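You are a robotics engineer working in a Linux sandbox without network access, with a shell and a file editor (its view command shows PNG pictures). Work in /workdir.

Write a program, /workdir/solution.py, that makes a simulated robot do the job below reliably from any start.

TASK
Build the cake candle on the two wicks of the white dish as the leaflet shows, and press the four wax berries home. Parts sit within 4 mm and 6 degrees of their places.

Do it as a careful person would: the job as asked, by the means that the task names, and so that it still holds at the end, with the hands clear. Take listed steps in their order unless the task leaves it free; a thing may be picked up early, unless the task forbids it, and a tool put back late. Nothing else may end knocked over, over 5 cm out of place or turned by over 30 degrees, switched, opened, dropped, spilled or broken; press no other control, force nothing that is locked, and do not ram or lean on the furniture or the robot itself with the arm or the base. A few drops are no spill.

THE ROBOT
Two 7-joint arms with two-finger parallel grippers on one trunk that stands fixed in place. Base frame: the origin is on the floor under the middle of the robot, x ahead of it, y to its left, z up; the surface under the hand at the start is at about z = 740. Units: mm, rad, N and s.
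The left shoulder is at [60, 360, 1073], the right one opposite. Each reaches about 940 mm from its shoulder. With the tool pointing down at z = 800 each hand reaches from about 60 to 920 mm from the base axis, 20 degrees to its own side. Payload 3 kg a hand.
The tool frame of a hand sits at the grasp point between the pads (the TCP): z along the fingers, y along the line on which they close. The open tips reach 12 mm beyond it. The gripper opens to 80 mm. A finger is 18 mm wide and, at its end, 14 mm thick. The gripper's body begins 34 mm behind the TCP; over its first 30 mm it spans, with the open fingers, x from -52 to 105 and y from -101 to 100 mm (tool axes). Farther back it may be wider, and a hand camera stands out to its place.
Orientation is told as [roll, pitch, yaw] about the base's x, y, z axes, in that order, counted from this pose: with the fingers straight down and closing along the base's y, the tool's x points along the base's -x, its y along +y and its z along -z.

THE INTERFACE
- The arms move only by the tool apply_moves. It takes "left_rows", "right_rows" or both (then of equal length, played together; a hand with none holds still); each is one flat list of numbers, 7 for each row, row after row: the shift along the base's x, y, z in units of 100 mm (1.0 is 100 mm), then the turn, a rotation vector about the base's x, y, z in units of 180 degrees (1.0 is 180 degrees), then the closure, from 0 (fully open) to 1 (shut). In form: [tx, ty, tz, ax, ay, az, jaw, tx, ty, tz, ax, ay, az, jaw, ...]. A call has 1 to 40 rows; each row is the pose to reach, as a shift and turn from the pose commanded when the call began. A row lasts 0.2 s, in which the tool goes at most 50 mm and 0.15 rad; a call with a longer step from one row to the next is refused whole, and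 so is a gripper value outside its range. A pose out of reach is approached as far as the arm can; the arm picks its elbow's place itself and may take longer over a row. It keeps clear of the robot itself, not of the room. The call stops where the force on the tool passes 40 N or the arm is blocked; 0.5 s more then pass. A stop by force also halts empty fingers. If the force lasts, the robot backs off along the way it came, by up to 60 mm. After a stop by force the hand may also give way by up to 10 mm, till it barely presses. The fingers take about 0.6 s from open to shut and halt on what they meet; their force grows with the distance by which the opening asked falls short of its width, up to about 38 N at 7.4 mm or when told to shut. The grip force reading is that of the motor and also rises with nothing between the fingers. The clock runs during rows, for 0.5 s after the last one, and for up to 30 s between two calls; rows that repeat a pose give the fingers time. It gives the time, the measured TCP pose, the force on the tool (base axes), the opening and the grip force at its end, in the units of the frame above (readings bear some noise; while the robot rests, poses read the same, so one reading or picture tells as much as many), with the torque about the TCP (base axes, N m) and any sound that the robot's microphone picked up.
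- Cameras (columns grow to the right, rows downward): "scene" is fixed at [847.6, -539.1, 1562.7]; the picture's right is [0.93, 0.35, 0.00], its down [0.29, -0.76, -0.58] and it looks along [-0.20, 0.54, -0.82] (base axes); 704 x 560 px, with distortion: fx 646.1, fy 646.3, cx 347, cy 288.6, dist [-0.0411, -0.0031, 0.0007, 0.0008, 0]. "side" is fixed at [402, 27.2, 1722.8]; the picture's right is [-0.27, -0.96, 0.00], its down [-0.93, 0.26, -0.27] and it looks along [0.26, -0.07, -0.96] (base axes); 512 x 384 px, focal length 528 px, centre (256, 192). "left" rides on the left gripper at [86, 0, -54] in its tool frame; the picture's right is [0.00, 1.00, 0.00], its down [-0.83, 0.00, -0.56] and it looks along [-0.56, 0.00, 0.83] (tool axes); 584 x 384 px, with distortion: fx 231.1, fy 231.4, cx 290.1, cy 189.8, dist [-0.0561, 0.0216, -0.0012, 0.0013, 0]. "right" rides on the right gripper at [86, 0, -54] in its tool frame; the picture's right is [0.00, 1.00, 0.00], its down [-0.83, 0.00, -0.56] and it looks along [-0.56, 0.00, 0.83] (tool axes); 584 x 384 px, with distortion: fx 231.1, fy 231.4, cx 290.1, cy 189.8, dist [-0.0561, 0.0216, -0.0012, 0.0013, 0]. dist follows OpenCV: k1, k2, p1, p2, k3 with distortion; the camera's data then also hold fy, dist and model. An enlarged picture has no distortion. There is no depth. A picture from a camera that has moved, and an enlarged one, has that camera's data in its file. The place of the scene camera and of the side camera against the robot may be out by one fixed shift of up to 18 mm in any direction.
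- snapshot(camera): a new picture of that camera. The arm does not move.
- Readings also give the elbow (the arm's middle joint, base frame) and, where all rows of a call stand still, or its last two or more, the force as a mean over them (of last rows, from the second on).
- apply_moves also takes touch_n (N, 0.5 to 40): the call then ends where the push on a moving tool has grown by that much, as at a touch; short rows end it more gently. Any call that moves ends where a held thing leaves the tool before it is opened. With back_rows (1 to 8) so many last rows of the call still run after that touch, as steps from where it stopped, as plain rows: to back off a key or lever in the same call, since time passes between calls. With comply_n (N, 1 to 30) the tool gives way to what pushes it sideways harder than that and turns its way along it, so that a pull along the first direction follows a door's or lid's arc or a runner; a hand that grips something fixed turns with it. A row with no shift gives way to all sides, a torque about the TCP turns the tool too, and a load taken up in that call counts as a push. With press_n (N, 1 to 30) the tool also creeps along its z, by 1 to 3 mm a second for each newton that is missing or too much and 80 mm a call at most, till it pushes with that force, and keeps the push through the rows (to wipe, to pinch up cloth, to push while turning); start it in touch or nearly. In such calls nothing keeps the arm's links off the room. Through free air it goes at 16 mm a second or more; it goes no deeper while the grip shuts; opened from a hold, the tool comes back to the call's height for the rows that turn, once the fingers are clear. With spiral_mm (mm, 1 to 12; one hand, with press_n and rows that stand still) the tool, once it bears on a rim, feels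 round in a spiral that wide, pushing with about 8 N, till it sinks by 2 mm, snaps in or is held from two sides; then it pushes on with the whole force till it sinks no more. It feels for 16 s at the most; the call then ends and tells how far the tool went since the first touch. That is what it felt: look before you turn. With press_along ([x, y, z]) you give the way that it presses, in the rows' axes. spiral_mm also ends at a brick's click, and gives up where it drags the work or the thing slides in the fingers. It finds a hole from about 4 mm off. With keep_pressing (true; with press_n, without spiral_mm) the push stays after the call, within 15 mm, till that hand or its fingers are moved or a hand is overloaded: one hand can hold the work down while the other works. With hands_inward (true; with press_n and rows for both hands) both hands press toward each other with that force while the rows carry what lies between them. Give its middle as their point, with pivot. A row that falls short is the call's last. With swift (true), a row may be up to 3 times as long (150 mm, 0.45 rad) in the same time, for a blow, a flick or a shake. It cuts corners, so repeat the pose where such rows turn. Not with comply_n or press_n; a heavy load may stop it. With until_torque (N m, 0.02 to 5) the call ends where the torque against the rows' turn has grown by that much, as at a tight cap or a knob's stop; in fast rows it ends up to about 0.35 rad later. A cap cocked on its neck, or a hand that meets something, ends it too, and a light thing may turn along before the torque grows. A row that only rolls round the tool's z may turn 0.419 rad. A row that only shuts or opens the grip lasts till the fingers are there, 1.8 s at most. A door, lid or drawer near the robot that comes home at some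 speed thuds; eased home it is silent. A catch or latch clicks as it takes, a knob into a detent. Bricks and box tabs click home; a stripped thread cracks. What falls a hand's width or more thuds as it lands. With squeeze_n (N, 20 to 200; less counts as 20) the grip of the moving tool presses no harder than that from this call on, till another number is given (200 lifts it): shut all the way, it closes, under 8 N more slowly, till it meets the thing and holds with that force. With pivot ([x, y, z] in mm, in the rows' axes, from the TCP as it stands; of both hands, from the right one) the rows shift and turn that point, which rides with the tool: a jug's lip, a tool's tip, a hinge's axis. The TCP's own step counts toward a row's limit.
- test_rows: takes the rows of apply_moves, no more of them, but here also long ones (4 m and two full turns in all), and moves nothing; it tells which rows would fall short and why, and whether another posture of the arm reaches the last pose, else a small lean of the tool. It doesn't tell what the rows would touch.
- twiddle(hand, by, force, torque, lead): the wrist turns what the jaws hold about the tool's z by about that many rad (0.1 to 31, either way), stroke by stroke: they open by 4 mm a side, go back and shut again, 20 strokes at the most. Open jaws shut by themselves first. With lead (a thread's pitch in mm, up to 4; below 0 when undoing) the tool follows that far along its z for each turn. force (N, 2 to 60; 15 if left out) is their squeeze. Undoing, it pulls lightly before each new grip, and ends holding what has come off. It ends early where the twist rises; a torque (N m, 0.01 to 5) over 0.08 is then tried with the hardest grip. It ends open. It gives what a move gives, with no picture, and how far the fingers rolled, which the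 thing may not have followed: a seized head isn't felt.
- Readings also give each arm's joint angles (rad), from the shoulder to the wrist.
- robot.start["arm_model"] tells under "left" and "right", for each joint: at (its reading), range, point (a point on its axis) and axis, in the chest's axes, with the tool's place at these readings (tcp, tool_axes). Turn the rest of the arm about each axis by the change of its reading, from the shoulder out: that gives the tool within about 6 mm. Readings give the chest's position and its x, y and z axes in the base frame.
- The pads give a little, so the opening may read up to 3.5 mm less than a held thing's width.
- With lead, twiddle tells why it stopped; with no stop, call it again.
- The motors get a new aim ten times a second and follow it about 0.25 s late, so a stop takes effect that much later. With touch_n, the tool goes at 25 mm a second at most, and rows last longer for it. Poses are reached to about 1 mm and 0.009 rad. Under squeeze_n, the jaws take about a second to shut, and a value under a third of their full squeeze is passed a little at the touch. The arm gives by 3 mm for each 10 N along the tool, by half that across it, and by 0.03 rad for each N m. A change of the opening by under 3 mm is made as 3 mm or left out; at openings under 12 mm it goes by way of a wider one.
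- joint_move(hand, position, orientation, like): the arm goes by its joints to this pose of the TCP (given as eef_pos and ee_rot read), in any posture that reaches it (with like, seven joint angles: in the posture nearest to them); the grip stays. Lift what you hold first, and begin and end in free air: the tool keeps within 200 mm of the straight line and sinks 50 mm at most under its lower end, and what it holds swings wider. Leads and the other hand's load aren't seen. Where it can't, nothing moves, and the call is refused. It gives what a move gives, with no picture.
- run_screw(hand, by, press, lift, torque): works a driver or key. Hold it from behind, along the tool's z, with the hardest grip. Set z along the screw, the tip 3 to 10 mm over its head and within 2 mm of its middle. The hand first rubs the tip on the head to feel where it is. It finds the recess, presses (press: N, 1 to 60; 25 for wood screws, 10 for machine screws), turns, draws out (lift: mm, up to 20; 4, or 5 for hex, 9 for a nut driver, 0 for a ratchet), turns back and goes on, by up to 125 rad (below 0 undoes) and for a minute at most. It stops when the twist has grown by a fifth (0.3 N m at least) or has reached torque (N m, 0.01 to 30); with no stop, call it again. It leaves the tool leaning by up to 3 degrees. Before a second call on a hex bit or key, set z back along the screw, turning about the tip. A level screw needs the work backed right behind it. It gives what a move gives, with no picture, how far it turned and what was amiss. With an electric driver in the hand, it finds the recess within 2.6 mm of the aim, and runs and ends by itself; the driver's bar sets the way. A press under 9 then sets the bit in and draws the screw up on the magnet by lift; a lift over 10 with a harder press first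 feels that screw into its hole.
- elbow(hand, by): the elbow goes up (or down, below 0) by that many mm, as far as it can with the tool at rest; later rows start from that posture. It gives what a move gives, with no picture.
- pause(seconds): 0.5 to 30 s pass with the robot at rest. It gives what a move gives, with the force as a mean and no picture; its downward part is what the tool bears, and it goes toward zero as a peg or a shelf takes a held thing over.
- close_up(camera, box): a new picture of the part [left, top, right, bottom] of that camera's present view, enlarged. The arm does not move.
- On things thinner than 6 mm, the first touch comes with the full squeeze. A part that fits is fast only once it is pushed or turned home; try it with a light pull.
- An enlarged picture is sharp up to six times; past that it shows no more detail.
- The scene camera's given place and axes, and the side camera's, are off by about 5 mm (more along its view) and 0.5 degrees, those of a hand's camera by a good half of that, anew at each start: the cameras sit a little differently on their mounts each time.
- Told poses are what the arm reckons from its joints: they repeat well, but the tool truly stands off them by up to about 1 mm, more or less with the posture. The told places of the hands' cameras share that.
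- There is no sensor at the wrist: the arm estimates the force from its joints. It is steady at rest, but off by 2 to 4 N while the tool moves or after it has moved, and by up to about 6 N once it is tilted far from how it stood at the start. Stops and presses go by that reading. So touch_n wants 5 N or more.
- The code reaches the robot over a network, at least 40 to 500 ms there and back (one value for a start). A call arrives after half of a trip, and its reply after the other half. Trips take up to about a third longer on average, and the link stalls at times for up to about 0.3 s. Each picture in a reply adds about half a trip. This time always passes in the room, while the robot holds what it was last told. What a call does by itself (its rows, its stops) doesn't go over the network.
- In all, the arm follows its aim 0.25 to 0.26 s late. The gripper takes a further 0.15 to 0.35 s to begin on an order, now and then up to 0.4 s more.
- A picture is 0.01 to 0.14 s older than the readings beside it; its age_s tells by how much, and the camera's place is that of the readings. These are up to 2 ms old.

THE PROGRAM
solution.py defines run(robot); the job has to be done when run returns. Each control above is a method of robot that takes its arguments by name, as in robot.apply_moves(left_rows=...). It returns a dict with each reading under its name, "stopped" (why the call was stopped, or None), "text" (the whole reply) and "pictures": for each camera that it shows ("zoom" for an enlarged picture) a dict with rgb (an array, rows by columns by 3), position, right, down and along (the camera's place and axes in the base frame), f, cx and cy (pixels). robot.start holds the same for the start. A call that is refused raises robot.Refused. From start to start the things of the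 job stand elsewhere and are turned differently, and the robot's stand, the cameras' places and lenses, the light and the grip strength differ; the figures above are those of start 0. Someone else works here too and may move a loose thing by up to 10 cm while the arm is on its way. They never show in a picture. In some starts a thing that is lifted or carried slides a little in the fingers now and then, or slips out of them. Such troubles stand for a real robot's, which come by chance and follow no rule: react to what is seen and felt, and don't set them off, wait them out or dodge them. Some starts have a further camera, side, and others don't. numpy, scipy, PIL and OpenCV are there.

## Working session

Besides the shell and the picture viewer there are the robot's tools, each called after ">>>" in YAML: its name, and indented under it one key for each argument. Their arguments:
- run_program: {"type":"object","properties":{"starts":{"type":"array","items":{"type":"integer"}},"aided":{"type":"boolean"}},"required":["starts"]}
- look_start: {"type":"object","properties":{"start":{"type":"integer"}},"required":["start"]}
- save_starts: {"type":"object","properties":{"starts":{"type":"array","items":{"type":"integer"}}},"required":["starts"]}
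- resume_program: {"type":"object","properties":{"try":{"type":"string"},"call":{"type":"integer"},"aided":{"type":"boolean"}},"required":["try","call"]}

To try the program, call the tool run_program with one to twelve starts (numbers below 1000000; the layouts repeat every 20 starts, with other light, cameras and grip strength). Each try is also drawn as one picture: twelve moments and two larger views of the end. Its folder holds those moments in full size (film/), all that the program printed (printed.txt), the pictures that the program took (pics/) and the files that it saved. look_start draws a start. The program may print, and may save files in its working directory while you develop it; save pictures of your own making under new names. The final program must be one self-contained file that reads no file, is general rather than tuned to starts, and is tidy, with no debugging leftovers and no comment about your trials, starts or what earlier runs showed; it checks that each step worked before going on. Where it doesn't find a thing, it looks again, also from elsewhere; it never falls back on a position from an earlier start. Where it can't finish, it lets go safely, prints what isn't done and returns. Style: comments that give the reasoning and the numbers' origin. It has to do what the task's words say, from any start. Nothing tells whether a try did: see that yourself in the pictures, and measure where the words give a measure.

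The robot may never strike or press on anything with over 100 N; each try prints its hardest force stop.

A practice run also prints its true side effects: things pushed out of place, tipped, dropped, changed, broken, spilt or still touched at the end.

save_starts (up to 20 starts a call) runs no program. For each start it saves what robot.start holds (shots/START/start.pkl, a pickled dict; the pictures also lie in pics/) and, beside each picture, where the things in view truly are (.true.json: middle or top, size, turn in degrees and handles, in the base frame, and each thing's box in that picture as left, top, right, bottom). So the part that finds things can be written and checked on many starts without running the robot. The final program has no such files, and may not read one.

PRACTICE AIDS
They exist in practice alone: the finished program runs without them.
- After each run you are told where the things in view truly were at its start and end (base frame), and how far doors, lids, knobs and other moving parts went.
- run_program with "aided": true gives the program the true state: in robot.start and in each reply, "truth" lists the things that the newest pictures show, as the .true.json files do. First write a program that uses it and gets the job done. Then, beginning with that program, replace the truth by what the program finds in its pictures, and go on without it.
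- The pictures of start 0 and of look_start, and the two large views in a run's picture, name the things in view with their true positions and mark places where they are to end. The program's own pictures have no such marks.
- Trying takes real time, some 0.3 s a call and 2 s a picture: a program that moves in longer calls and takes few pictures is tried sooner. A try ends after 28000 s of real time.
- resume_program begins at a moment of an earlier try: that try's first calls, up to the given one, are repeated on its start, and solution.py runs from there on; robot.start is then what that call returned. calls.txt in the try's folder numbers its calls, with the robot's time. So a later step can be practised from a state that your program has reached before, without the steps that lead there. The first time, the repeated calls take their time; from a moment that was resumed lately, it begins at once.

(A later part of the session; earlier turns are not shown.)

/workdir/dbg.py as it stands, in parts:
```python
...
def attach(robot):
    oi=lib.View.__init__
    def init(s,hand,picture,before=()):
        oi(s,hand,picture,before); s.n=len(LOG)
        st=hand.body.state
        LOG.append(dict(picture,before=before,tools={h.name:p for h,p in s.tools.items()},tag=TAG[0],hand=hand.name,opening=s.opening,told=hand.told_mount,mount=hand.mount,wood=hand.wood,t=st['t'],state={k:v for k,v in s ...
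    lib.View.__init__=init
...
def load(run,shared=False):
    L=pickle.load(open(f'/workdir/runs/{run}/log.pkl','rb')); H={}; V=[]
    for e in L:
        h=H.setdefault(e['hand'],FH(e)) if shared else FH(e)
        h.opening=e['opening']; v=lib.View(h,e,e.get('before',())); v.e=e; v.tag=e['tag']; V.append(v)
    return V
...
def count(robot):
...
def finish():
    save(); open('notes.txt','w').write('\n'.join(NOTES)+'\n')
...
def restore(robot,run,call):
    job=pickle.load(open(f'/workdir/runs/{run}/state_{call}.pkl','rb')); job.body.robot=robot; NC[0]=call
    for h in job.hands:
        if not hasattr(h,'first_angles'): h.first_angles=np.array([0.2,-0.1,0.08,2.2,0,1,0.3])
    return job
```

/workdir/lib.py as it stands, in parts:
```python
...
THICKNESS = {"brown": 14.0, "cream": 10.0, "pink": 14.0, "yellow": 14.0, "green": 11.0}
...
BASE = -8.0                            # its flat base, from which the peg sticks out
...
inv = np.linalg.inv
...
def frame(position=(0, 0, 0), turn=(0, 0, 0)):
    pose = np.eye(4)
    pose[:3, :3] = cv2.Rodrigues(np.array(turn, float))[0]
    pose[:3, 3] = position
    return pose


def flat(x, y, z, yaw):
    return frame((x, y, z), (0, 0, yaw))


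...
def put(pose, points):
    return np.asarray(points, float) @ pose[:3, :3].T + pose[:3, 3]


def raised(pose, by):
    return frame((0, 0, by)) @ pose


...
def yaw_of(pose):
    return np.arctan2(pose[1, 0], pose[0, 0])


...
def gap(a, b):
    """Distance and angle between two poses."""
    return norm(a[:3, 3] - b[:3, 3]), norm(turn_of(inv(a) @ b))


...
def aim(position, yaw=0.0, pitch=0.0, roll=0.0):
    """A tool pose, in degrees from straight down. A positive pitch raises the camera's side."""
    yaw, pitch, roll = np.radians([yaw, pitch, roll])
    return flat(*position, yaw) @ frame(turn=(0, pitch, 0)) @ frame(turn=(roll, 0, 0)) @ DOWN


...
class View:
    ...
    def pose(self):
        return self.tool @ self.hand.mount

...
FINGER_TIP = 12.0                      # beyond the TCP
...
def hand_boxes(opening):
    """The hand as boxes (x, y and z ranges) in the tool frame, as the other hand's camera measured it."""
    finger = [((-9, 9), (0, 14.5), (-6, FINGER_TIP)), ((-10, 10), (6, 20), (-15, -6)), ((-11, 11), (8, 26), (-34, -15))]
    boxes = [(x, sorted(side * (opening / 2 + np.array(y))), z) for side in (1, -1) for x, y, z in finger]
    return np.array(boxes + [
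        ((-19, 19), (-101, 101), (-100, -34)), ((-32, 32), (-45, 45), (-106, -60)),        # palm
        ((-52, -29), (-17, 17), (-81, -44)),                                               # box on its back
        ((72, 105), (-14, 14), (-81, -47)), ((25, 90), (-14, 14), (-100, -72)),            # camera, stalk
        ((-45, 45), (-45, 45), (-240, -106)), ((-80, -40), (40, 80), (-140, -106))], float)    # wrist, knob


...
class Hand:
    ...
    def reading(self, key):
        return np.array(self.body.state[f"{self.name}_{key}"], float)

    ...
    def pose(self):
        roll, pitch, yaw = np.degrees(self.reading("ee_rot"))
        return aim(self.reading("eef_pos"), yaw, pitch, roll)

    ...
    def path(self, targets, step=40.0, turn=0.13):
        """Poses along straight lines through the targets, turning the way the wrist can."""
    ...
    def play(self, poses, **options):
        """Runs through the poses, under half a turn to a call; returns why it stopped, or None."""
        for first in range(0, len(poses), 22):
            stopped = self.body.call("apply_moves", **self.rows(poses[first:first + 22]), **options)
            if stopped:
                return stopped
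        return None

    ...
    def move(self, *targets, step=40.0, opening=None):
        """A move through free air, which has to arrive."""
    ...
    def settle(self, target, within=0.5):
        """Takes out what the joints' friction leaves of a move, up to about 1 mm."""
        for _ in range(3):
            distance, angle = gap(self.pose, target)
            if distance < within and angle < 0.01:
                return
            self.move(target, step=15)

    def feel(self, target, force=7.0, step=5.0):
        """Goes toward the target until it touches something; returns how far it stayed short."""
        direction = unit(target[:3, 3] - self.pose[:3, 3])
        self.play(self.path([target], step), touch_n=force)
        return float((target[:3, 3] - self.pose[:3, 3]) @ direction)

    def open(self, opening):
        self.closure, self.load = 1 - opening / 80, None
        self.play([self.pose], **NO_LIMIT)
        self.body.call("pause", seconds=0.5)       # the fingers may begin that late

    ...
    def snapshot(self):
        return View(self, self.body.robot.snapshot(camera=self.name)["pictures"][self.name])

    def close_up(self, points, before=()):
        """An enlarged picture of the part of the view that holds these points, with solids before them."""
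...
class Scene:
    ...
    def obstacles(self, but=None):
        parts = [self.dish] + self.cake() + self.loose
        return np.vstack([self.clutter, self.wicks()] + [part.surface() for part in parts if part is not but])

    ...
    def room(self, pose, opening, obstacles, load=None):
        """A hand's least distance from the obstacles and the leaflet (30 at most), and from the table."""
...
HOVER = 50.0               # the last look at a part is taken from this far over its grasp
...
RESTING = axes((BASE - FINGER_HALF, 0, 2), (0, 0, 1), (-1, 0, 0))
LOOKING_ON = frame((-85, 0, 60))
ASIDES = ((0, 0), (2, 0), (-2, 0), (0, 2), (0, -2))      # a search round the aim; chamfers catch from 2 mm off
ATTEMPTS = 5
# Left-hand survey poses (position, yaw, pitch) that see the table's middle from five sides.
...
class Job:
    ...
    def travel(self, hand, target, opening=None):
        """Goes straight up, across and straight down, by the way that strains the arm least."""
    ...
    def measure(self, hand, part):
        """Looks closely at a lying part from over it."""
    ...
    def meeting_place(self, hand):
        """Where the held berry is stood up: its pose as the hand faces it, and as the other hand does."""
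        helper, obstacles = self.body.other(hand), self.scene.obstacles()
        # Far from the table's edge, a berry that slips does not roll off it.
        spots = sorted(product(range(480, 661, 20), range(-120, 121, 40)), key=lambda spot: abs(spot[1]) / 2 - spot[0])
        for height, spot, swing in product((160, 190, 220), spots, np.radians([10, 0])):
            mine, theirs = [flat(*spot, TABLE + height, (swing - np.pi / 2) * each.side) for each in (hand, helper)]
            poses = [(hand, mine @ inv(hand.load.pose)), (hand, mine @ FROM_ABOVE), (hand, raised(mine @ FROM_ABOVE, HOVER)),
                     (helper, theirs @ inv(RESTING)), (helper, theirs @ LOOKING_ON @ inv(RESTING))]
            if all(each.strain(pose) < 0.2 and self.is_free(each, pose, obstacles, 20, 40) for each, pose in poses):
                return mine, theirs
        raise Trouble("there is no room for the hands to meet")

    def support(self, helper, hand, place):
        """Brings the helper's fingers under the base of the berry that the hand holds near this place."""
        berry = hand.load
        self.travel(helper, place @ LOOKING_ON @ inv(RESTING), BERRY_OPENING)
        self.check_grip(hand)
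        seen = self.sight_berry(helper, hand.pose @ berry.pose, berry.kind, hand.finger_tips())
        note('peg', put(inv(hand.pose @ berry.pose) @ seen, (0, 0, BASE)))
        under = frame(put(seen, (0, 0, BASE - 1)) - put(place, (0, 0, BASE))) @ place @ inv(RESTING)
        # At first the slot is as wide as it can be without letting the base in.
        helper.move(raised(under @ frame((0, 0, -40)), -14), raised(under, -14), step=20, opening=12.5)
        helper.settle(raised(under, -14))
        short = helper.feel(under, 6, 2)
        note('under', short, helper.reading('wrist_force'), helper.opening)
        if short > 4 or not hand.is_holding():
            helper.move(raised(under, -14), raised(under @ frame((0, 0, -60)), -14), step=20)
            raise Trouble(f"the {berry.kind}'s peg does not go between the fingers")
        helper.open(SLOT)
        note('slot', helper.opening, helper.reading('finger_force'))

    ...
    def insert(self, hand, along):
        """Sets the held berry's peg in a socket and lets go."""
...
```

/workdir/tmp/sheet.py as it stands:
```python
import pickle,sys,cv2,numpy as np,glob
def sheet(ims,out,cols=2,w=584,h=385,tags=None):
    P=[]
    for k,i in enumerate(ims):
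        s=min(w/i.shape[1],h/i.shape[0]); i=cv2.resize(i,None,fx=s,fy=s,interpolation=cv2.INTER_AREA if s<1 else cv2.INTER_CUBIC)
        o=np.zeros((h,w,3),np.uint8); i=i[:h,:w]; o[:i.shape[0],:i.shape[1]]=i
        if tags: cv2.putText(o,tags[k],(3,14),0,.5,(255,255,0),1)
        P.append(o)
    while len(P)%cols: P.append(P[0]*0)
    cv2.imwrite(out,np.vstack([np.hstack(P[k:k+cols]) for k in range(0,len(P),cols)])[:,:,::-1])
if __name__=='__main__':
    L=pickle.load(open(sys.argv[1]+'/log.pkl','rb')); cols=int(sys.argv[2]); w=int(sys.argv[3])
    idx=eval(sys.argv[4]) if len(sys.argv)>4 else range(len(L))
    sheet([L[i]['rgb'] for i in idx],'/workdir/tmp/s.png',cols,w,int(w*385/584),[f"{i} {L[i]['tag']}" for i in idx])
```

View /workdir/tmp/s.png

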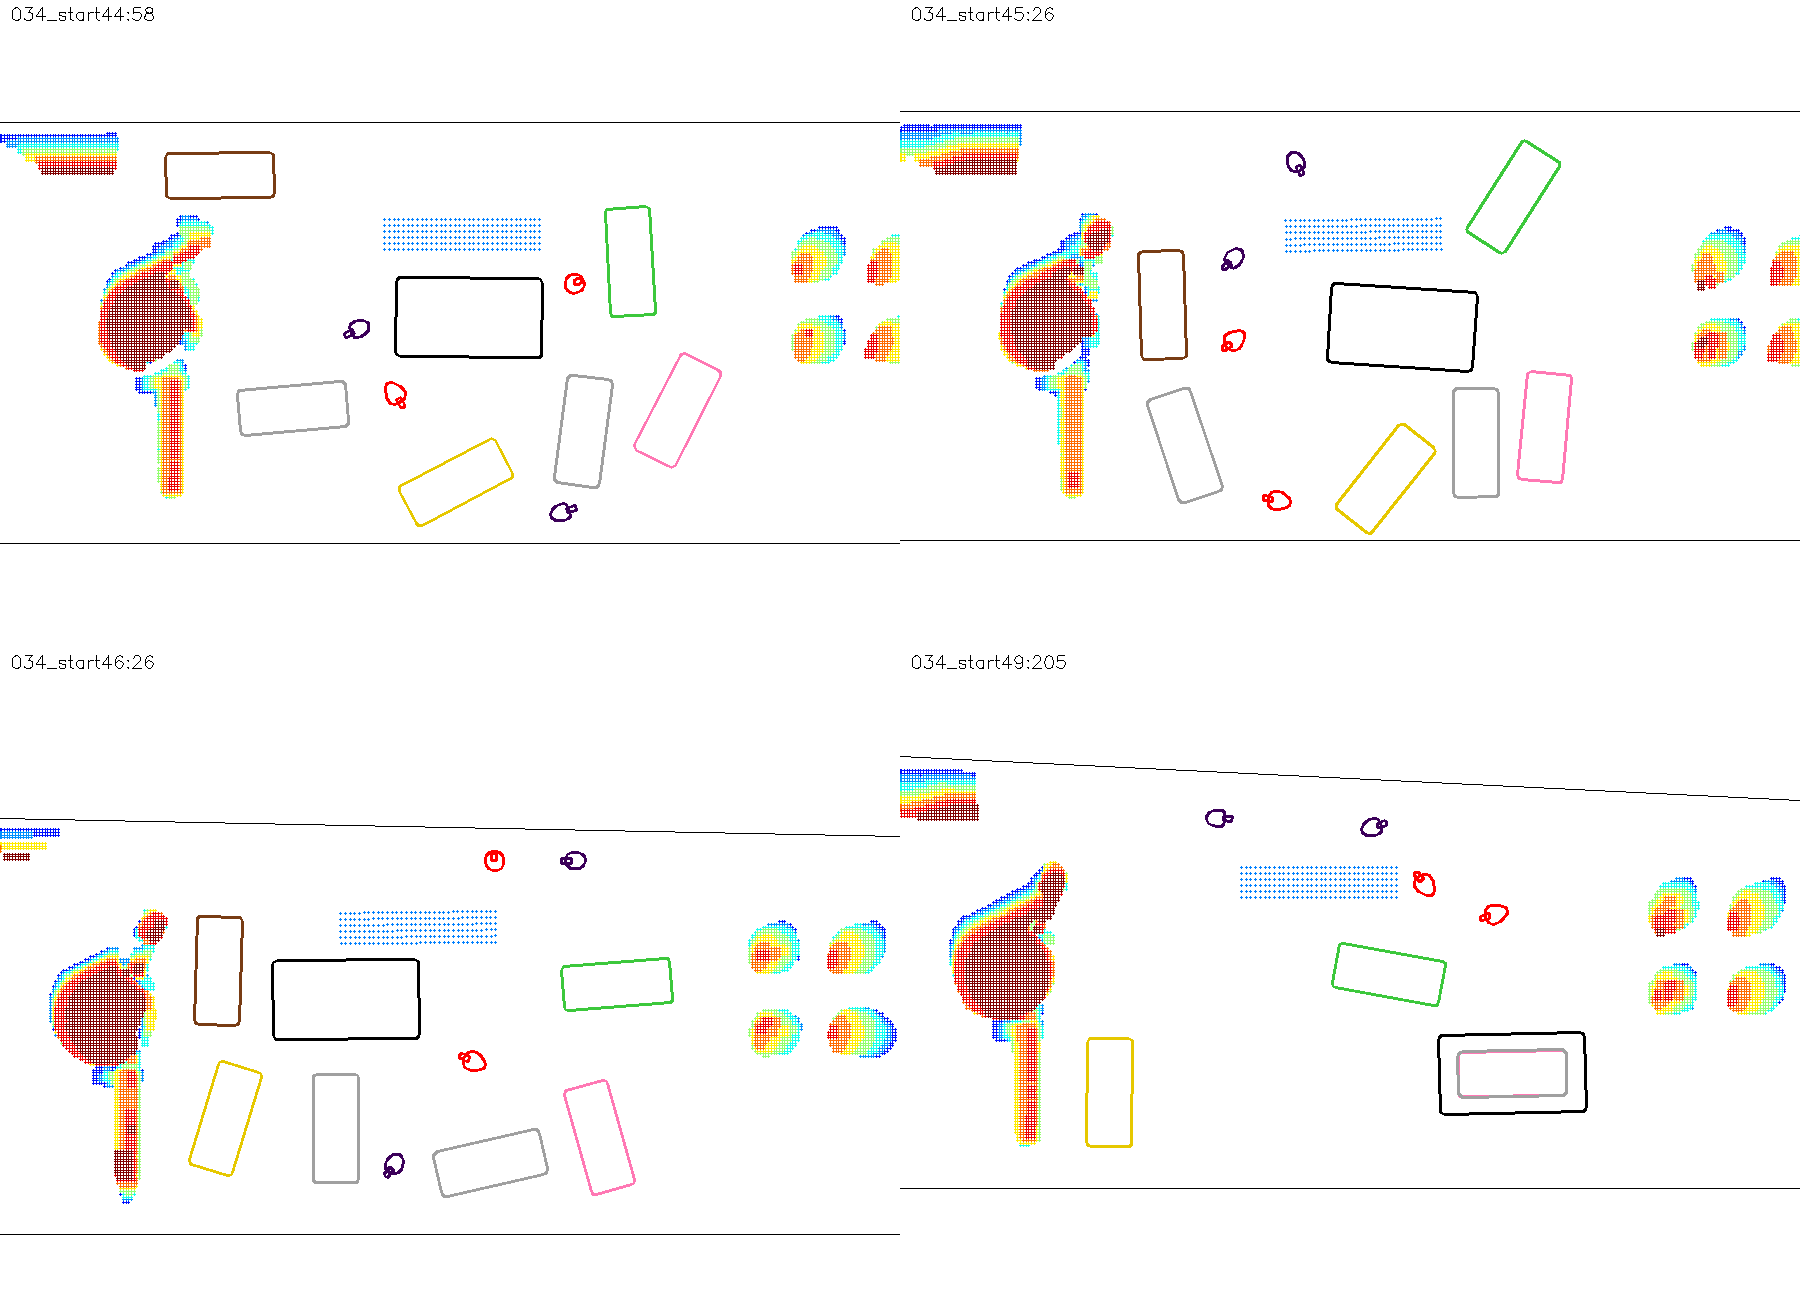

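```bash
cd /workdir && grep -H TROUBLE runs/03[14]_*/notes.txt | grep -v "no room to take" | cut -c1-220; echo; grep -B12 -A3 "fell short by 42" runs/034_start51/notes.txt | cut -c1-200
```

```text
runs/031_start40/notes.txt:21 c98 TROUBLE the cream does not go over the wicks
runs/031_start40/notes.txt:42 c162 TROUBLE the cream is not where it was
runs/031_start40/notes.txt:126 c776 TROUBLE the fingers met something on their way round the strawberry
runs/031_start41/notes.txt:25 c146 TROUBLE the left hand fell short by 176 mm and 1.95 rad (stopped in row 1 (left hand): the held thing left the tool; the commanded pose is now the measured one)
runs/031_start41/notes.txt:92 c621 TROUBLE the left hand has no free way
runs/031_start41/notes.txt:95 c633 TROUBLE the left hand fell short by 67 mm and 0.52 rad (stopped in row 10 (left hand): the held thing left the tool; the commanded pose is now the measured one)
runs/031_start41/notes.txt:118 c760 TROUBLE no strawberry shows
runs/031_start41/notes.txt:128 c787 TROUBLE no strawberry shows
runs/031_start41/notes.txt:138 c811 TROUBLE no strawberry shows
runs/031_start41/notes.txt:148 c835 TROUBLE no strawberry shows
runs/031_start42/notes.txt:36 c214 TROUBLE the blackberry does not stand upright
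runs/031_start43/notes.txt:59 c392 TROUBLE the strawberry is not where it was
runs/031_start43/notes.txt:79 c492 TROUBLE the left hand fell short by 40 mm and 0.00 rad (stopped in row 7 (left hand): the arm was blocked; the commanded pose is now the measured one)
runs/034_start44/notes.txt:12 c31 TROUBLE the brown is not where it was
runs/034_start47/notes.txt:32 c211 TROUBLE the fingers shut to 0 mm on the blackberry
runs/034_start48/notes.txt:28 c166 TROUBLE the dish is not where it was
runs/034_start49/notes.txt:21 c119 TROUBLE the right hand fell short by 1 mm and 0.00 rad (stopped in row 3 (right hand): the held thing left the tool; the commanded pose is now the measured one)
runs/034_start49/notes.txt:21 c126 TROUBLE the cream slipped out of the right hand
runs/034_start51/notes.txt:78 c565 TROUBLE the right hand fell short by 42 mm and 0.01 rad (stopped in row 7 (right hand): the force on the tool passed its limit at 40 N (the readings are from after the stop); the comman

72 c505 press 16 [603.3 -144.3 856.5] [-1.20 -3.20 15.0]
72 c507 >> add_berry 48.0 strawberry
74 c516 measure strawberry [499.9 -0.93 751.0] [1.67 0.15] 117.6 0.98
74 c516 grasp right 4.00 False [499.9 -0.93 755.5] [0.00 0.00 0.00] [7.84 3.50]
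74 c523 shut 19.0 17.7
74 c537 untwist right [-0.29 -0.35 0.14 2.50 0.06 0.99 -0.18] None
76 c546 measure strawberry [478.0 60.1 750.1] [1.97 0.13] 116.9 0.97
76 c546 grasp left 0.61 True [482.9 62.9 756.0] [-0.00 26.9 0.00] [30.0 1.20]
76 c550 shut 19.0 17.5
76 c551 >> stand_up left
78 c564 sight right [542.2 -0.21 899.6] [-0.01 -0.05 1.00] 0.90
78 c564 peg [0.50 1.44 -8.29]
78 c565 TROUBLE the right hand fell short by 42 mm and 0.01 rad (stopped in row 7 (right hand): the force on the tool passed its limit at 40 N (the readings are from after the stop); the commanded pos
83 c594 untwist left [0.20 -0.37 -0.33 2.50 -0.13 0.99 -0.04] None
88 c605 slab dish 0.87 [603.0 -96.0]
88 c605 >> add_berry 48.0 strawberry
```

```bash
cd /workdir && grep -B6 -A6 "TROUBLE" runs/034_start49/notes.txt | head -60 | cut -c1-200; cat runs/034_start49/calls.txt | sed -n 95,125p | cut -c1-200
```

```text
20 c101 >> add_layer
21 c110 measure cream [501.1 186.2 739.8] [2.13 0.03] 0.00 0.77
21 c110 grasp right 0.19 False [501.1 186.2 754.3] [0.00 0.00 0.00] [7.01 2.32]
21 c116 shut 49.6 27.9
21 c117 >> thread right
21 c119 SOUND [heard: thud]
21 c119 TROUBLE the right hand fell short by 1 mm and 0.00 rad (stopped in row 3 (right hand): the held thing left the tool; the commanded pose is now the measured one)
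21 c126 TROUBLE the cream slipped out of the right hand
31 c155 untwist right [-0.12 -0.34 -0.02 2.49 -0.01 1.00 -0.13] None
31 c155 slab dish 1.33 [528.0 -180.0]
31 c155 face cream 0.00
31 c155 slab cream 1.36 [501.0 186.0]
31 c155 slab yellow 1.48 [507.0 267.0]
31 c155 slab green 1.43 [636.0 -42.0]
--
33 c169 hole [0.21 0.04 0.00] 21.4
33 c169 held [-0.43 -0.04 0.22] [0.06 0.14 0.34] 0.94
33 c169 dish [527.7 -180.4 740.0] [0.60 0.00] 1.00
33 c172 thread 0 0.77 [1.30 1.50 1.10]
34 c176 face cream 0.97
34 c176 >> add_layer
34 c176 TROUBLE there is no room to take the yellow
34 c182 untwist right [-0.12 -0.35 -0.02 2.50 -0.01 0.99 -0.13] None
39 c194 untwist left [-0.26 -0.36 0.12 2.51 0.05 0.98 -0.18] None
44 c205 slab dish 1.37 [528.0 -180.0]
44 c205 face yellow 0.00
44 c205 slab yellow 1.48 [507.0 267.0]
44 c205 slab green 1.43 [636.0 -42.0]
44 c205 >> add_layer
44 c205 TROUBLE there is no room to take the yellow
54 c229 slab dish 1.38 [528.0 -180.0]
54 c229 face yellow 0.00
54 c229 slab yellow 1.48 [507.0 267.0]
54 c229 slab green 1.43 [636.0 -45.0]
54 c229 >> add_layer
54 c229 TROUBLE there is no room to take the yellow
59 c243 untwist left [-0.29 -0.35 0.14 2.50 0.05 0.99 -0.19] None
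64 c255 untwist right [-0.12 -0.35 -0.02 2.50 -0.01 0.99 -0.14] None
64 c255 slab dish 1.36 [528.0 -180.0]
64 c255 face yellow 0.00
64 c255 slab yellow 1.48 [507.0 267.0]
64 c255 slab green 1.43 [636.0 -45.0]
64 c255 >> add_layer
64 c255 TROUBLE there is no room to take the yellow
74 c279 slab dish 1.38 [528.0 -180.0]
74 c279 face yellow 0.00
74 c279 slab yellow 1.48 [507.0 267.0]
74 c279 slab green 1.43 [636.0 -45.0]
74 c279 >> add_layer
74 c279 TROUBLE there is no room to take the yellow
95 143.8 s apply_moves
96 144.6 s apply_moves
97 148.5 s apply_moves
98 149.7 s apply_moves
99 150.9 s pause
100 152.5 s apply_moves
101 152.7 s snapshot
102 153.1 s test_rows
103 154.0 s apply_moves
104 158.2 s apply_moves
105 158.3 s test_rows
106 158.6 s test_rows
107 159.4 s apply_moves
108 164.5 s apply_moves
109 166.5 s apply_moves
110 166.6 s snapshot
111 167.7 s apply_moves
112 170.2 s apply_moves
113 171.0 s apply_moves
114 171.8 s apply_moves
115 173.6 s apply_moves
116 174.8 s pause
117 176.0 s apply_moves
118 176.2 s test_rows
119 177.5 s apply_moves
120 178.3 s apply_moves
121 179.2 s apply_moves
122 179.4 s test_rows
123 180.2 s apply_moves
124 182.2 s apply_moves
125 187.3 s apply_moves
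```

```bash
cd /workdir && sed -n 548,572p runs/034_start51/calls.txt | cut -c1-220; cat runs/034_start51/printed.txt | cut -c1-400; python tmp/sheet.py runs/034_start51 3 500 "[75,76,77,78]"; python - <<'E'
import sys; sys.path.insert(0,'/workdir')
import pickle,numpy as np
np.set_printoptions(precision=2,suppress=True)
L=pickle.load(open('runs/034_start51/log.pkl','rb'))
for k in (77,78):
    s=L[k]['state']
    for n in ('left','right'): print(k,n,s[n+'_eef_pos'],s[n+'_ee_rot'],s[n+'_joint angles'],s[n+'_elbow'],s[n+'_wrist_force'],s[n+'_gripper_width'])
E
```

```text
548 823.5 s apply_moves
549 824.9 s apply_moves
550 826.2 s pause
551 827.6 s apply_moves
552 828.4 s test_rows
553 829.8 s apply_moves
554 835.1 s apply_moves
555 838.2 s apply_moves
556 838.6 s test_rows
557 839.6 s apply_moves
558 844.8 s apply_moves
559 846.2 s apply_moves
560 847.5 s apply_moves
561 847.8 s close_up
562 849.4 s apply_moves
563 849.7 s close_up
564 850.8 s apply_moves
565 853.0 s apply_moves
566 854.7 s apply_moves
567 855.1 s test_rows
568 856.1 s apply_moves
569 861.3 s apply_moves
570 862.7 s apply_moves
571 864.3 s apply_moves
572 864.8 s test_rows
Starting afresh: the right hand fell short by 42 mm and 0.01 rad (stopped in row 7 (right hand): the force on the tool passed its limit at 40 N (the readings are from after the stop); the commanded pose is now the measured one).
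The cake candle is built and its berries are home.
77 left [539.5, 8.0, 902.0] [1.601, -1.564, -2.993] [-0.939, 1.696, 1.391, 2.29, 0.915, 0.058, -2.707] [309.9, 562.9, 1019.1] [-0.5, 2.5, 0.6] 18.8
77 right [564.5, -92.4, 942.6] [0.349, -1.564, 1.051] [-0.377, 0.459, 0.557, 2.288, 1.749, 1.225, -2.749] [265.2, -394.1, 1325.1] [-5.3, -0.8, -1.2] 31.0
78 left [539.6, 8.0, 901.9] [1.576, -1.564, -2.969] [-0.939, 1.695, 1.389, 2.29, 0.915, 0.058, -2.707] [309.9, 562.9, 1019.1] [-0.2, 2.7, -0.2] 18.8
78 right [485.2, -79.6, 943.2] [0.28, -1.564, 1.114] [-0.389, 0.307, 0.611, 2.524, 1.873, 1.278, -2.852] [225.9, -376.9, 1354.0] [-1.6, 0.3, -2.9] 31.0
```

View /workdir/tmp/s.png

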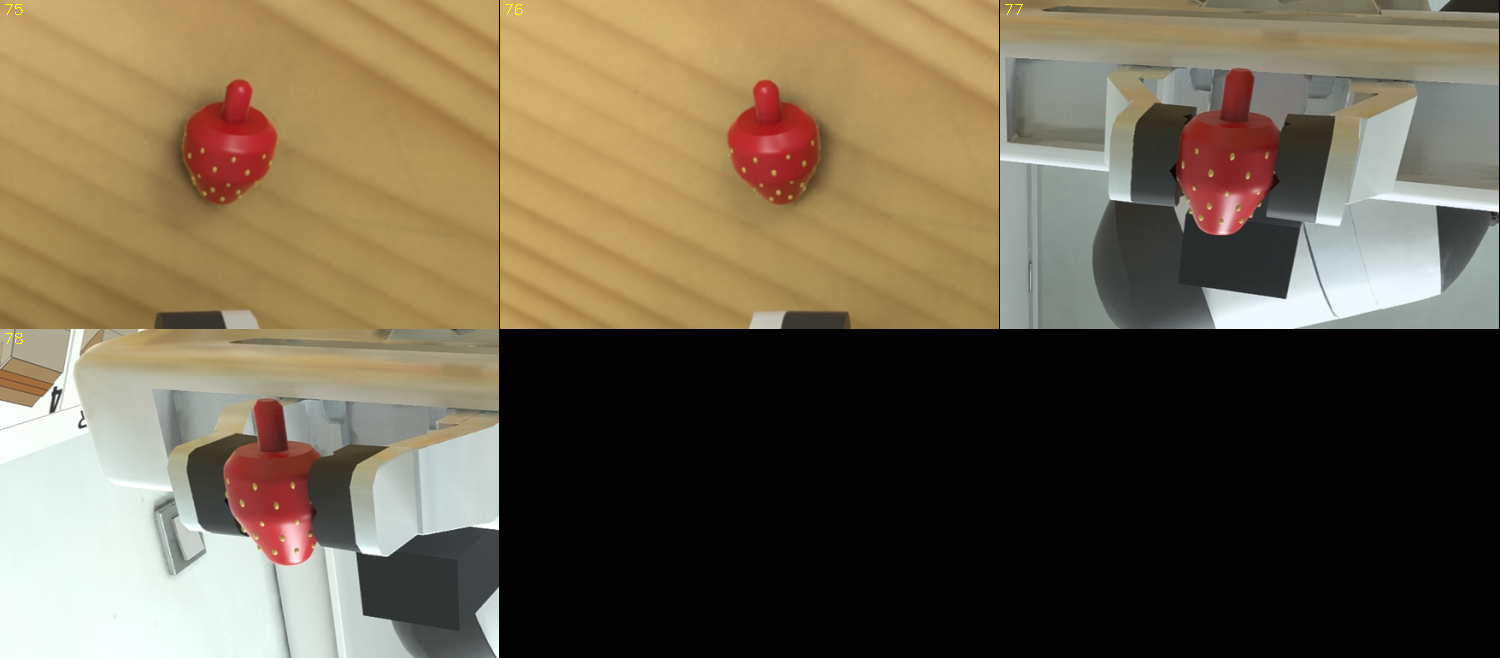

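```bash
cd /workdir && cat tmp/resume_tpl.py; ls runs/034_start51; cat > solution.py <<'E'
import sys; sys.path.insert(0,'/workdir')
from lib import *
import dbg
def run(robot):
    job=dbg.restore(robot,'034_start51',551); job.body.state=robot.start
    left,helper=job.hands
    mine,theirs=job.meeting_place(left) if False else (None,None)
    P=helper.pose
    print(np.round(P,2), np.round(left.pose,2))
    place=P@RESTING@inv(LOOKING_ON)
    under=frame(np.array([542.2,-0.21,899.6-9])-put(place,(0,0,BASE)))@place@inv(RESTING)
    helper.move(raised(under @ frame((0, 0, -45)), 10),opening=12.5)
    print(helper.feel(raised(under @ frame((0, 0, -40)), -14)), helper.pose[:3,3], helper.reading('wrist_force'),helper.reading('moment'))
    print(helper.feel(raised(under, -14)), helper.pose[:3,3], helper.reading('wrist_force'),helper.reading('moment'),helper.reading('joint angles'))
    print(job.scene.room(helper.pose,12.5,job.scene.obstacles()), job.scene.room(place@inv(RESTING),12.5,job.scene.obstacles()))
    robot.close_up(camera='scene',box=[150,100,550,420])
    try: robot.snapshot(camera='side')
    except Exception as e: print(e)
    robot.snapshot(camera='left')
E
```

```text
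import sys; sys.path.insert(0,'/workdir')
from lib import *
import dbg
def run(robot):
    dbg.attach(robot); dbg.count(robot); job=dbg.restore(robot,'RUN',CALL); dbg.checkpoints()
    try:
        BODY
    finally: dbg.finish()
calls.txt
film
film.png
log.pkl
notes.txt
pics
printed.txt
solution.py
state_101.pkl
state_117.pkl
state_130.pkl
state_142.pkl
state_153.pkl
state_165.pkl
state_178.pkl
state_228.pkl
state_26.pkl
state_265.pkl
state_294.pkl
state_309.pkl
state_327.pkl
state_365.pkl
state_39.pkl
state_393.pkl
state_409.pkl
state_429.pkl
state_465.pkl
state_491.pkl
state_507.pkl
state_52.pkl
state_551.pkl
state_605.pkl
state_62.pkl
state_622.pkl
state_660.pkl
state_685.pkl
state_75.pkl
state_88.pkl
```

>>> resume_program:
  try: "034_start51"
  call: 564

```text
start 51: the program ran to its end; ended at 858 s after 6 calls; force stops 0; side effects: cc berry3 is still touched; cc berry0 is still touched; picture: runs/035_start51/film.png
truly, at the start (base frame, mm): wicked cake dish middle [602.0, -98.0, 787.0], turned -94.0 degrees; brown wax sponge middle [701.0, 109.0, 747.0], turned -123.0 degrees; wax cream layer middle [448.0, -189.0, 745.0], turned 1.0 degrees; pink wax sponge middle [476.0, -267.0, 747.0], turned 4.0 degrees; wax cream layer middle [474.0, 51.0, 745.0], turned 0.0 degrees; yellow wax sponge middle [473.0, 140.0, 747.0], turned 4.0 degrees; green wax icing middle [687.0, -290.0, 746.0], turned 121.0 degrees; wax strawberry middle [499.0, -106.0, 750.0], turned 88.0 degrees; wax blackberry middle [599.0, 60.0, 749.0], turned 100.0 degrees; wax blackberry middle [743.0, -52.0, 749.0], turned 43.0 degrees; wax strawberry middle [498.0, -3.0, 750.0], turned 85.0 degrees; red tape gun middle [553.0, 276.0, 769.0], turned 0.0 degrees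; unwicked tin middle [570.0, -458.0, 753.0], turned -90.0 degrees; unwicked tin middle [662.0, -458.0, 753.0], turned -90.0 degrees; berry block middle [690.0, -65.0, 748.0], turned -90.0 degrees; unwicked tin middle [570.0, -550.0, 753.0], turned -90.0 degrees
truly, at the end (base frame, mm): wicked cake dish middle [602.0, -97.0, 787.0], turned -93.0 degrees; brown wax sponge middle [601.0, -97.0, 756.0], turned 87.0 degrees; wax cream layer middle [603.0, -97.0, 768.0], turned -93.0 degrees; pink wax sponge middle [603.0, -97.0, 780.0], turned -93.0 degrees; wax cream layer middle [603.0, -97.0, 792.0], turned 86.0 degrees; yellow wax sponge middle [603.0, -97.0, 804.0], turned 87.0 degrees; green wax icing middle [603.0, -97.0, 817.0], turned 88.0 degrees; wax strawberry middle [601.0, -145.0, 829.0], turned -137.0 degrees; wax blackberry middle [603.0, -84.0, 827.0], turned 90.0 degrees; wax blackberry middle [602.0, -110.0, 827.0], turned -77.0 degrees; wax strawberry middle [541.0, 0.0, 899.0], turned 70.0 degrees; berry block middle [690.0, -65.0, 748.0], turned -90.0 degrees; red tape gun middle [553.0, 276.0, 769.0], turned 0.0 degrees; cake candle leaflet middle [887.0, -40.0, 873.0], turned -91.0 degrees; unwicked tin middle [570.0, -458.0, 753.0], turned -90.0 degrees
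truly, parts that move: brown carton back wall turns from 90 (shut) to 0 (open) degrees: 178 at the start, 178 to 178 on the way, 178 at the end; brown carton back bottom flap turns from 90 (shut) to 0 (open) degrees: 0 at the start, 0 to 0 on the way, 0 at the end; brown carton right bottom flap turns from 90 (shut) to 0 (open) degrees: -0 at the start, -0 to -0 on the way, -0 at the end; brown carton right wall turns from 90 (shut) to 0 (open) degrees: 2 at the start, 2 to 2 on the way, 2 at the end; brown carton right top flap turns from 90 (shut) to 0 (open) degrees: -0 at the start, -0 to -0 on the way, -0 at the end; brown carton back top flap turns from 90 (shut) to 0 (open) degrees: 0 at the start, 0 to 0 on the way, 0 at the end
[[-0.000e+00 -9.900e-01  1.700e-01  5.241e+02]
 [-1.000e-02  1.700e-01  9.900e-01 -8.530e+01]
 [-1.000e+00  0.000e+00 -1.000e-02  9.425e+02]
 [ 0.000e+00  0.000e+00  0.000e+00  1.000e+00]] [[ 1.000e-02  9.800e-01  1.800e-01  5.394e+02]
 [ 0.000e+00  1.800e-01 -9.800e-01  7.900e+00]
 [-1.000e+00  1.000e-02 -0.000e+00  9.019e+02]
 [ 0.000e+00  0.000e+00  0.000e+00  1.000e+00]]
2.9537559278537313 [535.2 -42.1 870.8] [-1.7 -2.7 -0.7] [ 0.2   0.01 -0.3 ]
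32.23863912235217 [535.9 -33.8 870.5] [-4.1 -0.3  2.7] [-0.21 -0.29 -0.63] [-0.248  0.653  0.55   2.246  1.859  1.15  -2.957]
(np.float64(8.612276792132352), np.float64(25.970904107163506)) (np.float64(20.755977137250486), np.float64(37.228593648712035))
```

```bash
cd /workdir && ls runs/035_start51/pics; python - <<'E'
import cv2,glob,numpy as np
fs=sorted(glob.glob('/workdir/runs/035_start51/pics/*.png'))[-3:]
ims=[cv2.imread(f) for f in fs]
ims=[cv2.resize(i,(int(i.shape[1]*560/i.shape[0]),560)) for i in ims]
cv2.imwrite('/workdir/tmp/s.png',np.hstack(ims))
E
```

```text
620_zoom.json
620_zoom.png
621_side.json
621_side.png
622_left.json
622_left.png
```

View /workdir/tmp/s.png

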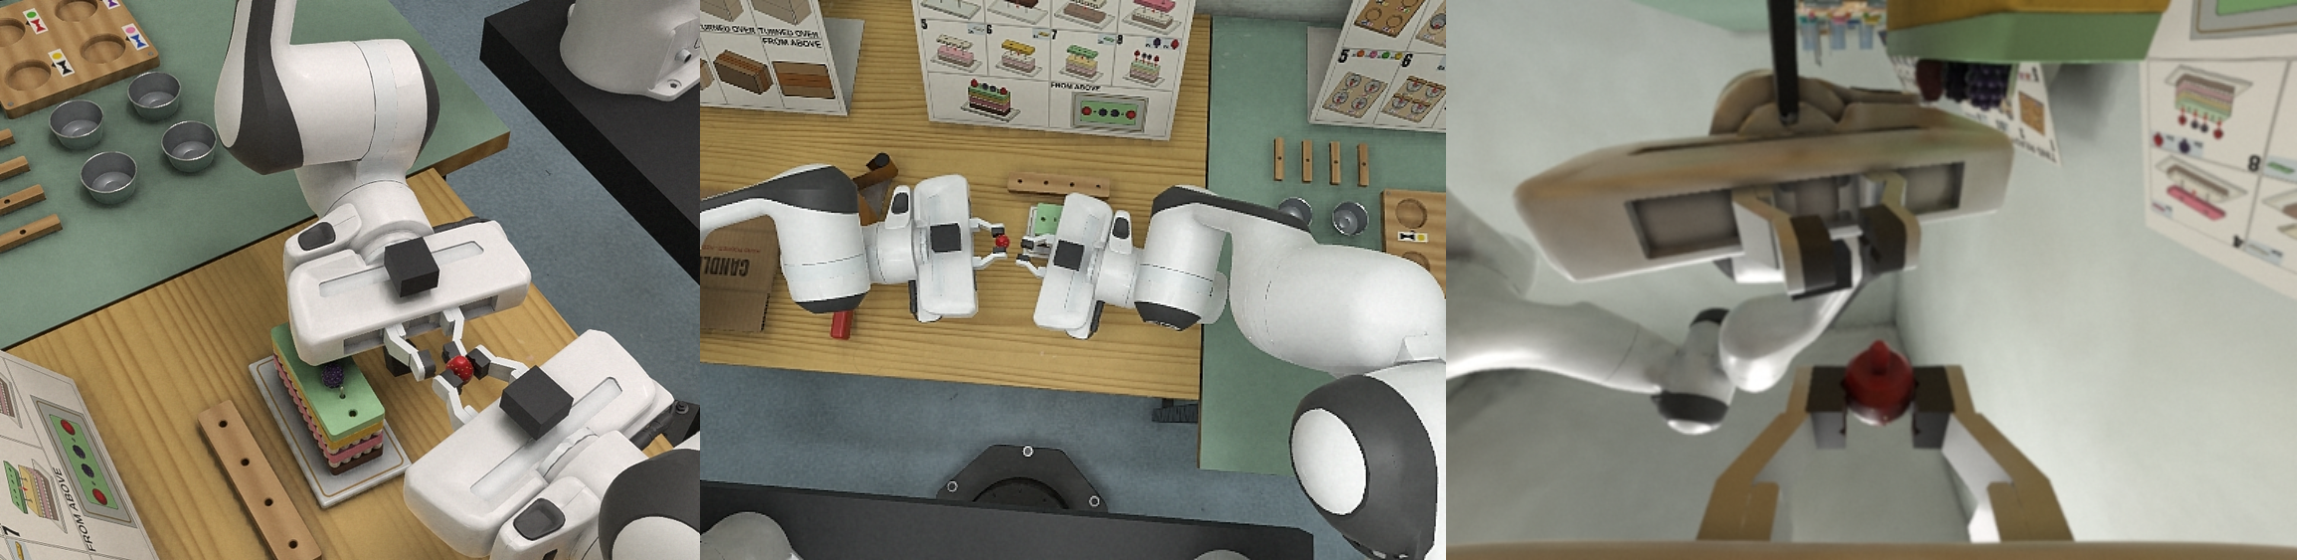

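```bash
cd /workdir && python - <<'E'
import re
s=open('src/c_hand.py').read()
s=s.replace("""        ((-19, 19), (-101, 101), (-100, -34)), ((-32, 32), (-45, 45), (-106, -60)),        # palm
""","""        ((-19, 19), (-101, 101), (-100, -34)),                                             # palm
        ((-28, 28), (-101, 101), (-104, -66)), ((-33, 33), (-50, 50), (-106, -58)),        # its thicker back
""")
open('src/c_hand.py','w').write(s)
s=open('src/g_job.py').read()
s=s.replace("""                     (helper, theirs @ inv(RESTING)), (helper, theirs @ LOOKING_ON @ inv(RESTING))]
""","""                     (helper, theirs @ LOOKING_ON @ inv(RESTING)), (helper, raised(theirs @ inv(RESTING), -UNDER)),
                     (helper, raised(theirs @ inv(RESTING) @ frame((0, 0, -60)), -UNDER))]
""")
s=s.replace("""        helper.move(raised(under @ frame((0, 0, -40)), -14), raised(under, -14), step=20, opening=12.5)
        helper.settle(raised(under, -14))""","""        below = raised(under, -UNDER)
        helper.move(below @ frame((0, 0, -40)), below, step=20, opening=12.5)
        helper.settle(below)""")
s=s.replace("helper.move(raised(under, -14), raised(under @ frame((0, 0, -60)), -14), step=20)","helper.move(below, below @ frame((0, 0, -60)), step=20)")
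s=s.replace("""LOOKING_ON = frame((-85, 0, 60))
""","""LOOKING_ON = frame((-85, 0, 60))
UNDER = 14.0               # that much lower, its fingers pass under the peg
""")
open('src/g_job.py','w').write(s)
E
./build.sh; cat > solution.py <<'E'
import sys; sys.path.insert(0,'/workdir')
from lib import *
import dbg
def run(robot):
    dbg.attach(robot); dbg.count(robot); job=dbg.restore(robot,'034_start45',26)
    hand=job.hands[0]
    try:
      for kind,shift,turn,N in (('brown',(0,-35,0),0,8),('brown',(40,20,0),0.0,6),('brown',(-20,-10,0),-0.35,8),('cream',(0,-50,0),-0.4,8)):
        layer=min([p for p in job.scene.loose if p.kind==kind],key=lambda p:-p.place[1])
        grips=[layer.pose@aim((0,0,THICKNESS[kind]+FINGER_TIP),y) for y in (90,-90)]
        pose=min(grips,key=hand.strain)
        job.travel(hand,raised(pose,HOVER),70)
        job.measure(hand,layer)
        grips=[layer.pose@aim((0,0,THICKNESS[kind]+FINGER_TIP),y) for y in (90,-90)]
        pose=min(grips,key=hand.strain)
        hand.move(raised(pose,6))
        print('short',hand.feel(raised(pose,-4),5,2), hand.reading('wrist_force'))
        start=hand.pose
        end=frame(start[:3,3]+shift)@flat(0,0,0,turn)@frame(-start[:3,3])@start
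        want=end@inv(start)@layer.pose
        print(hand.play([start]*2+hand.path([end],4,0.04),press_n=N), hand.reading('wrist_force'), gap(hand.pose,end))
        hand.move(raised(hand.pose,HOVER))
        old=layer.pose; layer.pose=want
        try: job.measure(hand,layer)
        except Trouble as e: print(e); layer.pose=old; job.measure(hand,layer)
        print(kind,'wanted',want[:2,3],np.degrees(yaw_of(want)),'got',layer.pose[:2,3],np.degrees(yaw_of(layer.pose)))
    finally: dbg.finish()
E
```

```text
(no output)
```

>>> resume_program:
  try: "034_start45"
  call: 26

```text
start 45: the program ran to its end; ended at 98 s after 40 calls; force stops 0; side effects: none; picture: runs/036_start45/film.png
truly, at the start (base frame, mm): wicked cake dish middle [637.0, -58.0, 787.0], turned -94.0 degrees; brown wax sponge middle [661.0, 208.0, 747.0], turned 2.0 degrees; wax cream layer middle [510.0, -139.0, 745.0], turned 0.0 degrees; pink wax sponge middle [527.0, -216.0, 747.0], turned -5.0 degrees; wax cream layer middle [506.0, 184.0, 745.0], turned -162.0 degrees; yellow wax sponge middle [468.0, -39.0, 747.0], turned 142.0 degrees; green wax icing middle [782.0, -181.0, 746.0], turned 147.0 degrees; wax strawberry middle [444.0, 82.0, 750.0], turned -33.0 degrees; wax blackberry middle [821.0, 61.0, 749.0], turned 45.0 degrees; wax blackberry middle [711.0, 130.0, 749.0], turned 136.0 degrees; wax strawberry middle [621.0, 130.0, 750.0], turned 0.0 degrees; red tape gun middle [604.0, 325.0, 769.0], turned 0.0 degrees; unwicked tin middle [620.0, -408.0, 753.0], turned -90.0 degrees; brown carton right wall middle [570.0, 505.0, 744.0], turned to 2.0 degrees (shut 90.0, open 0.0); brown carton right top flap middle [650.0, 505.0, 744.0], turned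 to -0.0 degrees (shut 90.0, open 0.0); berry block middle [740.0, -15.0, 748.0], turned -90.0 degrees
truly, at the end (base frame, mm): wicked cake dish middle [637.0, -58.0, 787.0], turned -94.0 degrees; brown wax sponge middle [682.0, 183.0, 747.0], turned -14.0 degrees; wax cream layer middle [510.0, -139.0, 745.0], turned 0.0 degrees; pink wax sponge middle [527.0, -216.0, 747.0], turned -5.0 degrees; wax cream layer middle [507.0, 134.0, 745.0], turned 176.0 degrees; yellow wax sponge middle [468.0, -39.0, 747.0], turned 142.0 degrees; green wax icing middle [782.0, -181.0, 746.0], turned 147.0 degrees; wax strawberry middle [444.0, 82.0, 750.0], turned -33.0 degrees; wax blackberry middle [821.0, 61.0, 749.0], turned 45.0 degrees; wax blackberry middle [711.0, 130.0, 749.0], turned 136.0 degrees; wax strawberry middle [621.0, 130.0, 750.0], turned 0.0 degrees; red tape gun middle [604.0, 325.0, 769.0], turned 0.0 degrees; berry block middle [740.0, -15.0, 748.0], turned -90.0 degrees; unwicked tin middle [620.0, -408.0, 753.0], turned -90.0 degrees; unwicked tin middle [620.0, -500.0, 753.0], turned -90.0 degrees; brown carton right bottom flap middle [490.0, 505.0, 744.0], turned to -0.0 degrees (shut 90.0, open 0.0)
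truly, parts that move: brown carton right wall turns from 90 (shut) to 0 (open) degrees: 2 at the start, 2 to 2 on the way, 2 at the end; brown carton right top flap turns from 90 (shut) to 0 (open) degrees: -0 at the start, -0 to -0 on the way, -0 at the end; brown carton right bottom flap turns from 90 (shut) to 0 (open) degrees: -0 at the start, -0 to -0 on the way, -0 at the end; brown carton back bottom flap turns from 90 (shut) to 0 (open) degrees: 0 at the start, 0 to 0 on the way, 0 at the end; brown carton back wall turns from 90 (shut) to 0 (open) degrees: 178 at the start, 178 to 178 on the way, 178 at the end; brown carton back top flap turns from 90 (shut) to 0 (open) degrees: 0 at the start, 0 to 0 on the way, 0 at the end
short 4.197399074607783 [-1.3  2.4 -0.5]
None [-2.1  3.4  7.6] (np.float64(2.0639767440549974), np.float64(0.0045834477197847084))
brown wanted [661.52946272 174.13638547] 2.097017148251209 got [662.59575402 174.35790456] 2.024718852906598
short 4.413477038448991 [ 0.  -1.1  0.5]
None [-4.6  0.1  7.2] (np.float64(1.1357816691601053), np.float64(0.003462946144542401))
brown wanted [702.56607803 194.45467944] 2.010032746855758 got [699.8141841  193.75317243] 1.9479698675378914
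short 4.452156559084656 [-1.7 -0.4  1.3]
None [ 1.2 -1.9  7.2] (np.float64(1.7058722109232227), np.float64(0.002))
brown wanted [679.50276503 183.74560177] -18.098831014506658 got [682.5180996  183.19852833] -13.571180111787179
short 3.9638015635674364 [-1.   1.4  0.1]
None [-3.6  2.8  6.3] (np.float64(1.7117242768623364), np.float64(0.00824620995771058))
cream wanted [505.98552848 132.69713611] -4.915508827741627 got [507.54268004 131.39907316] -3.2151825082382093
```

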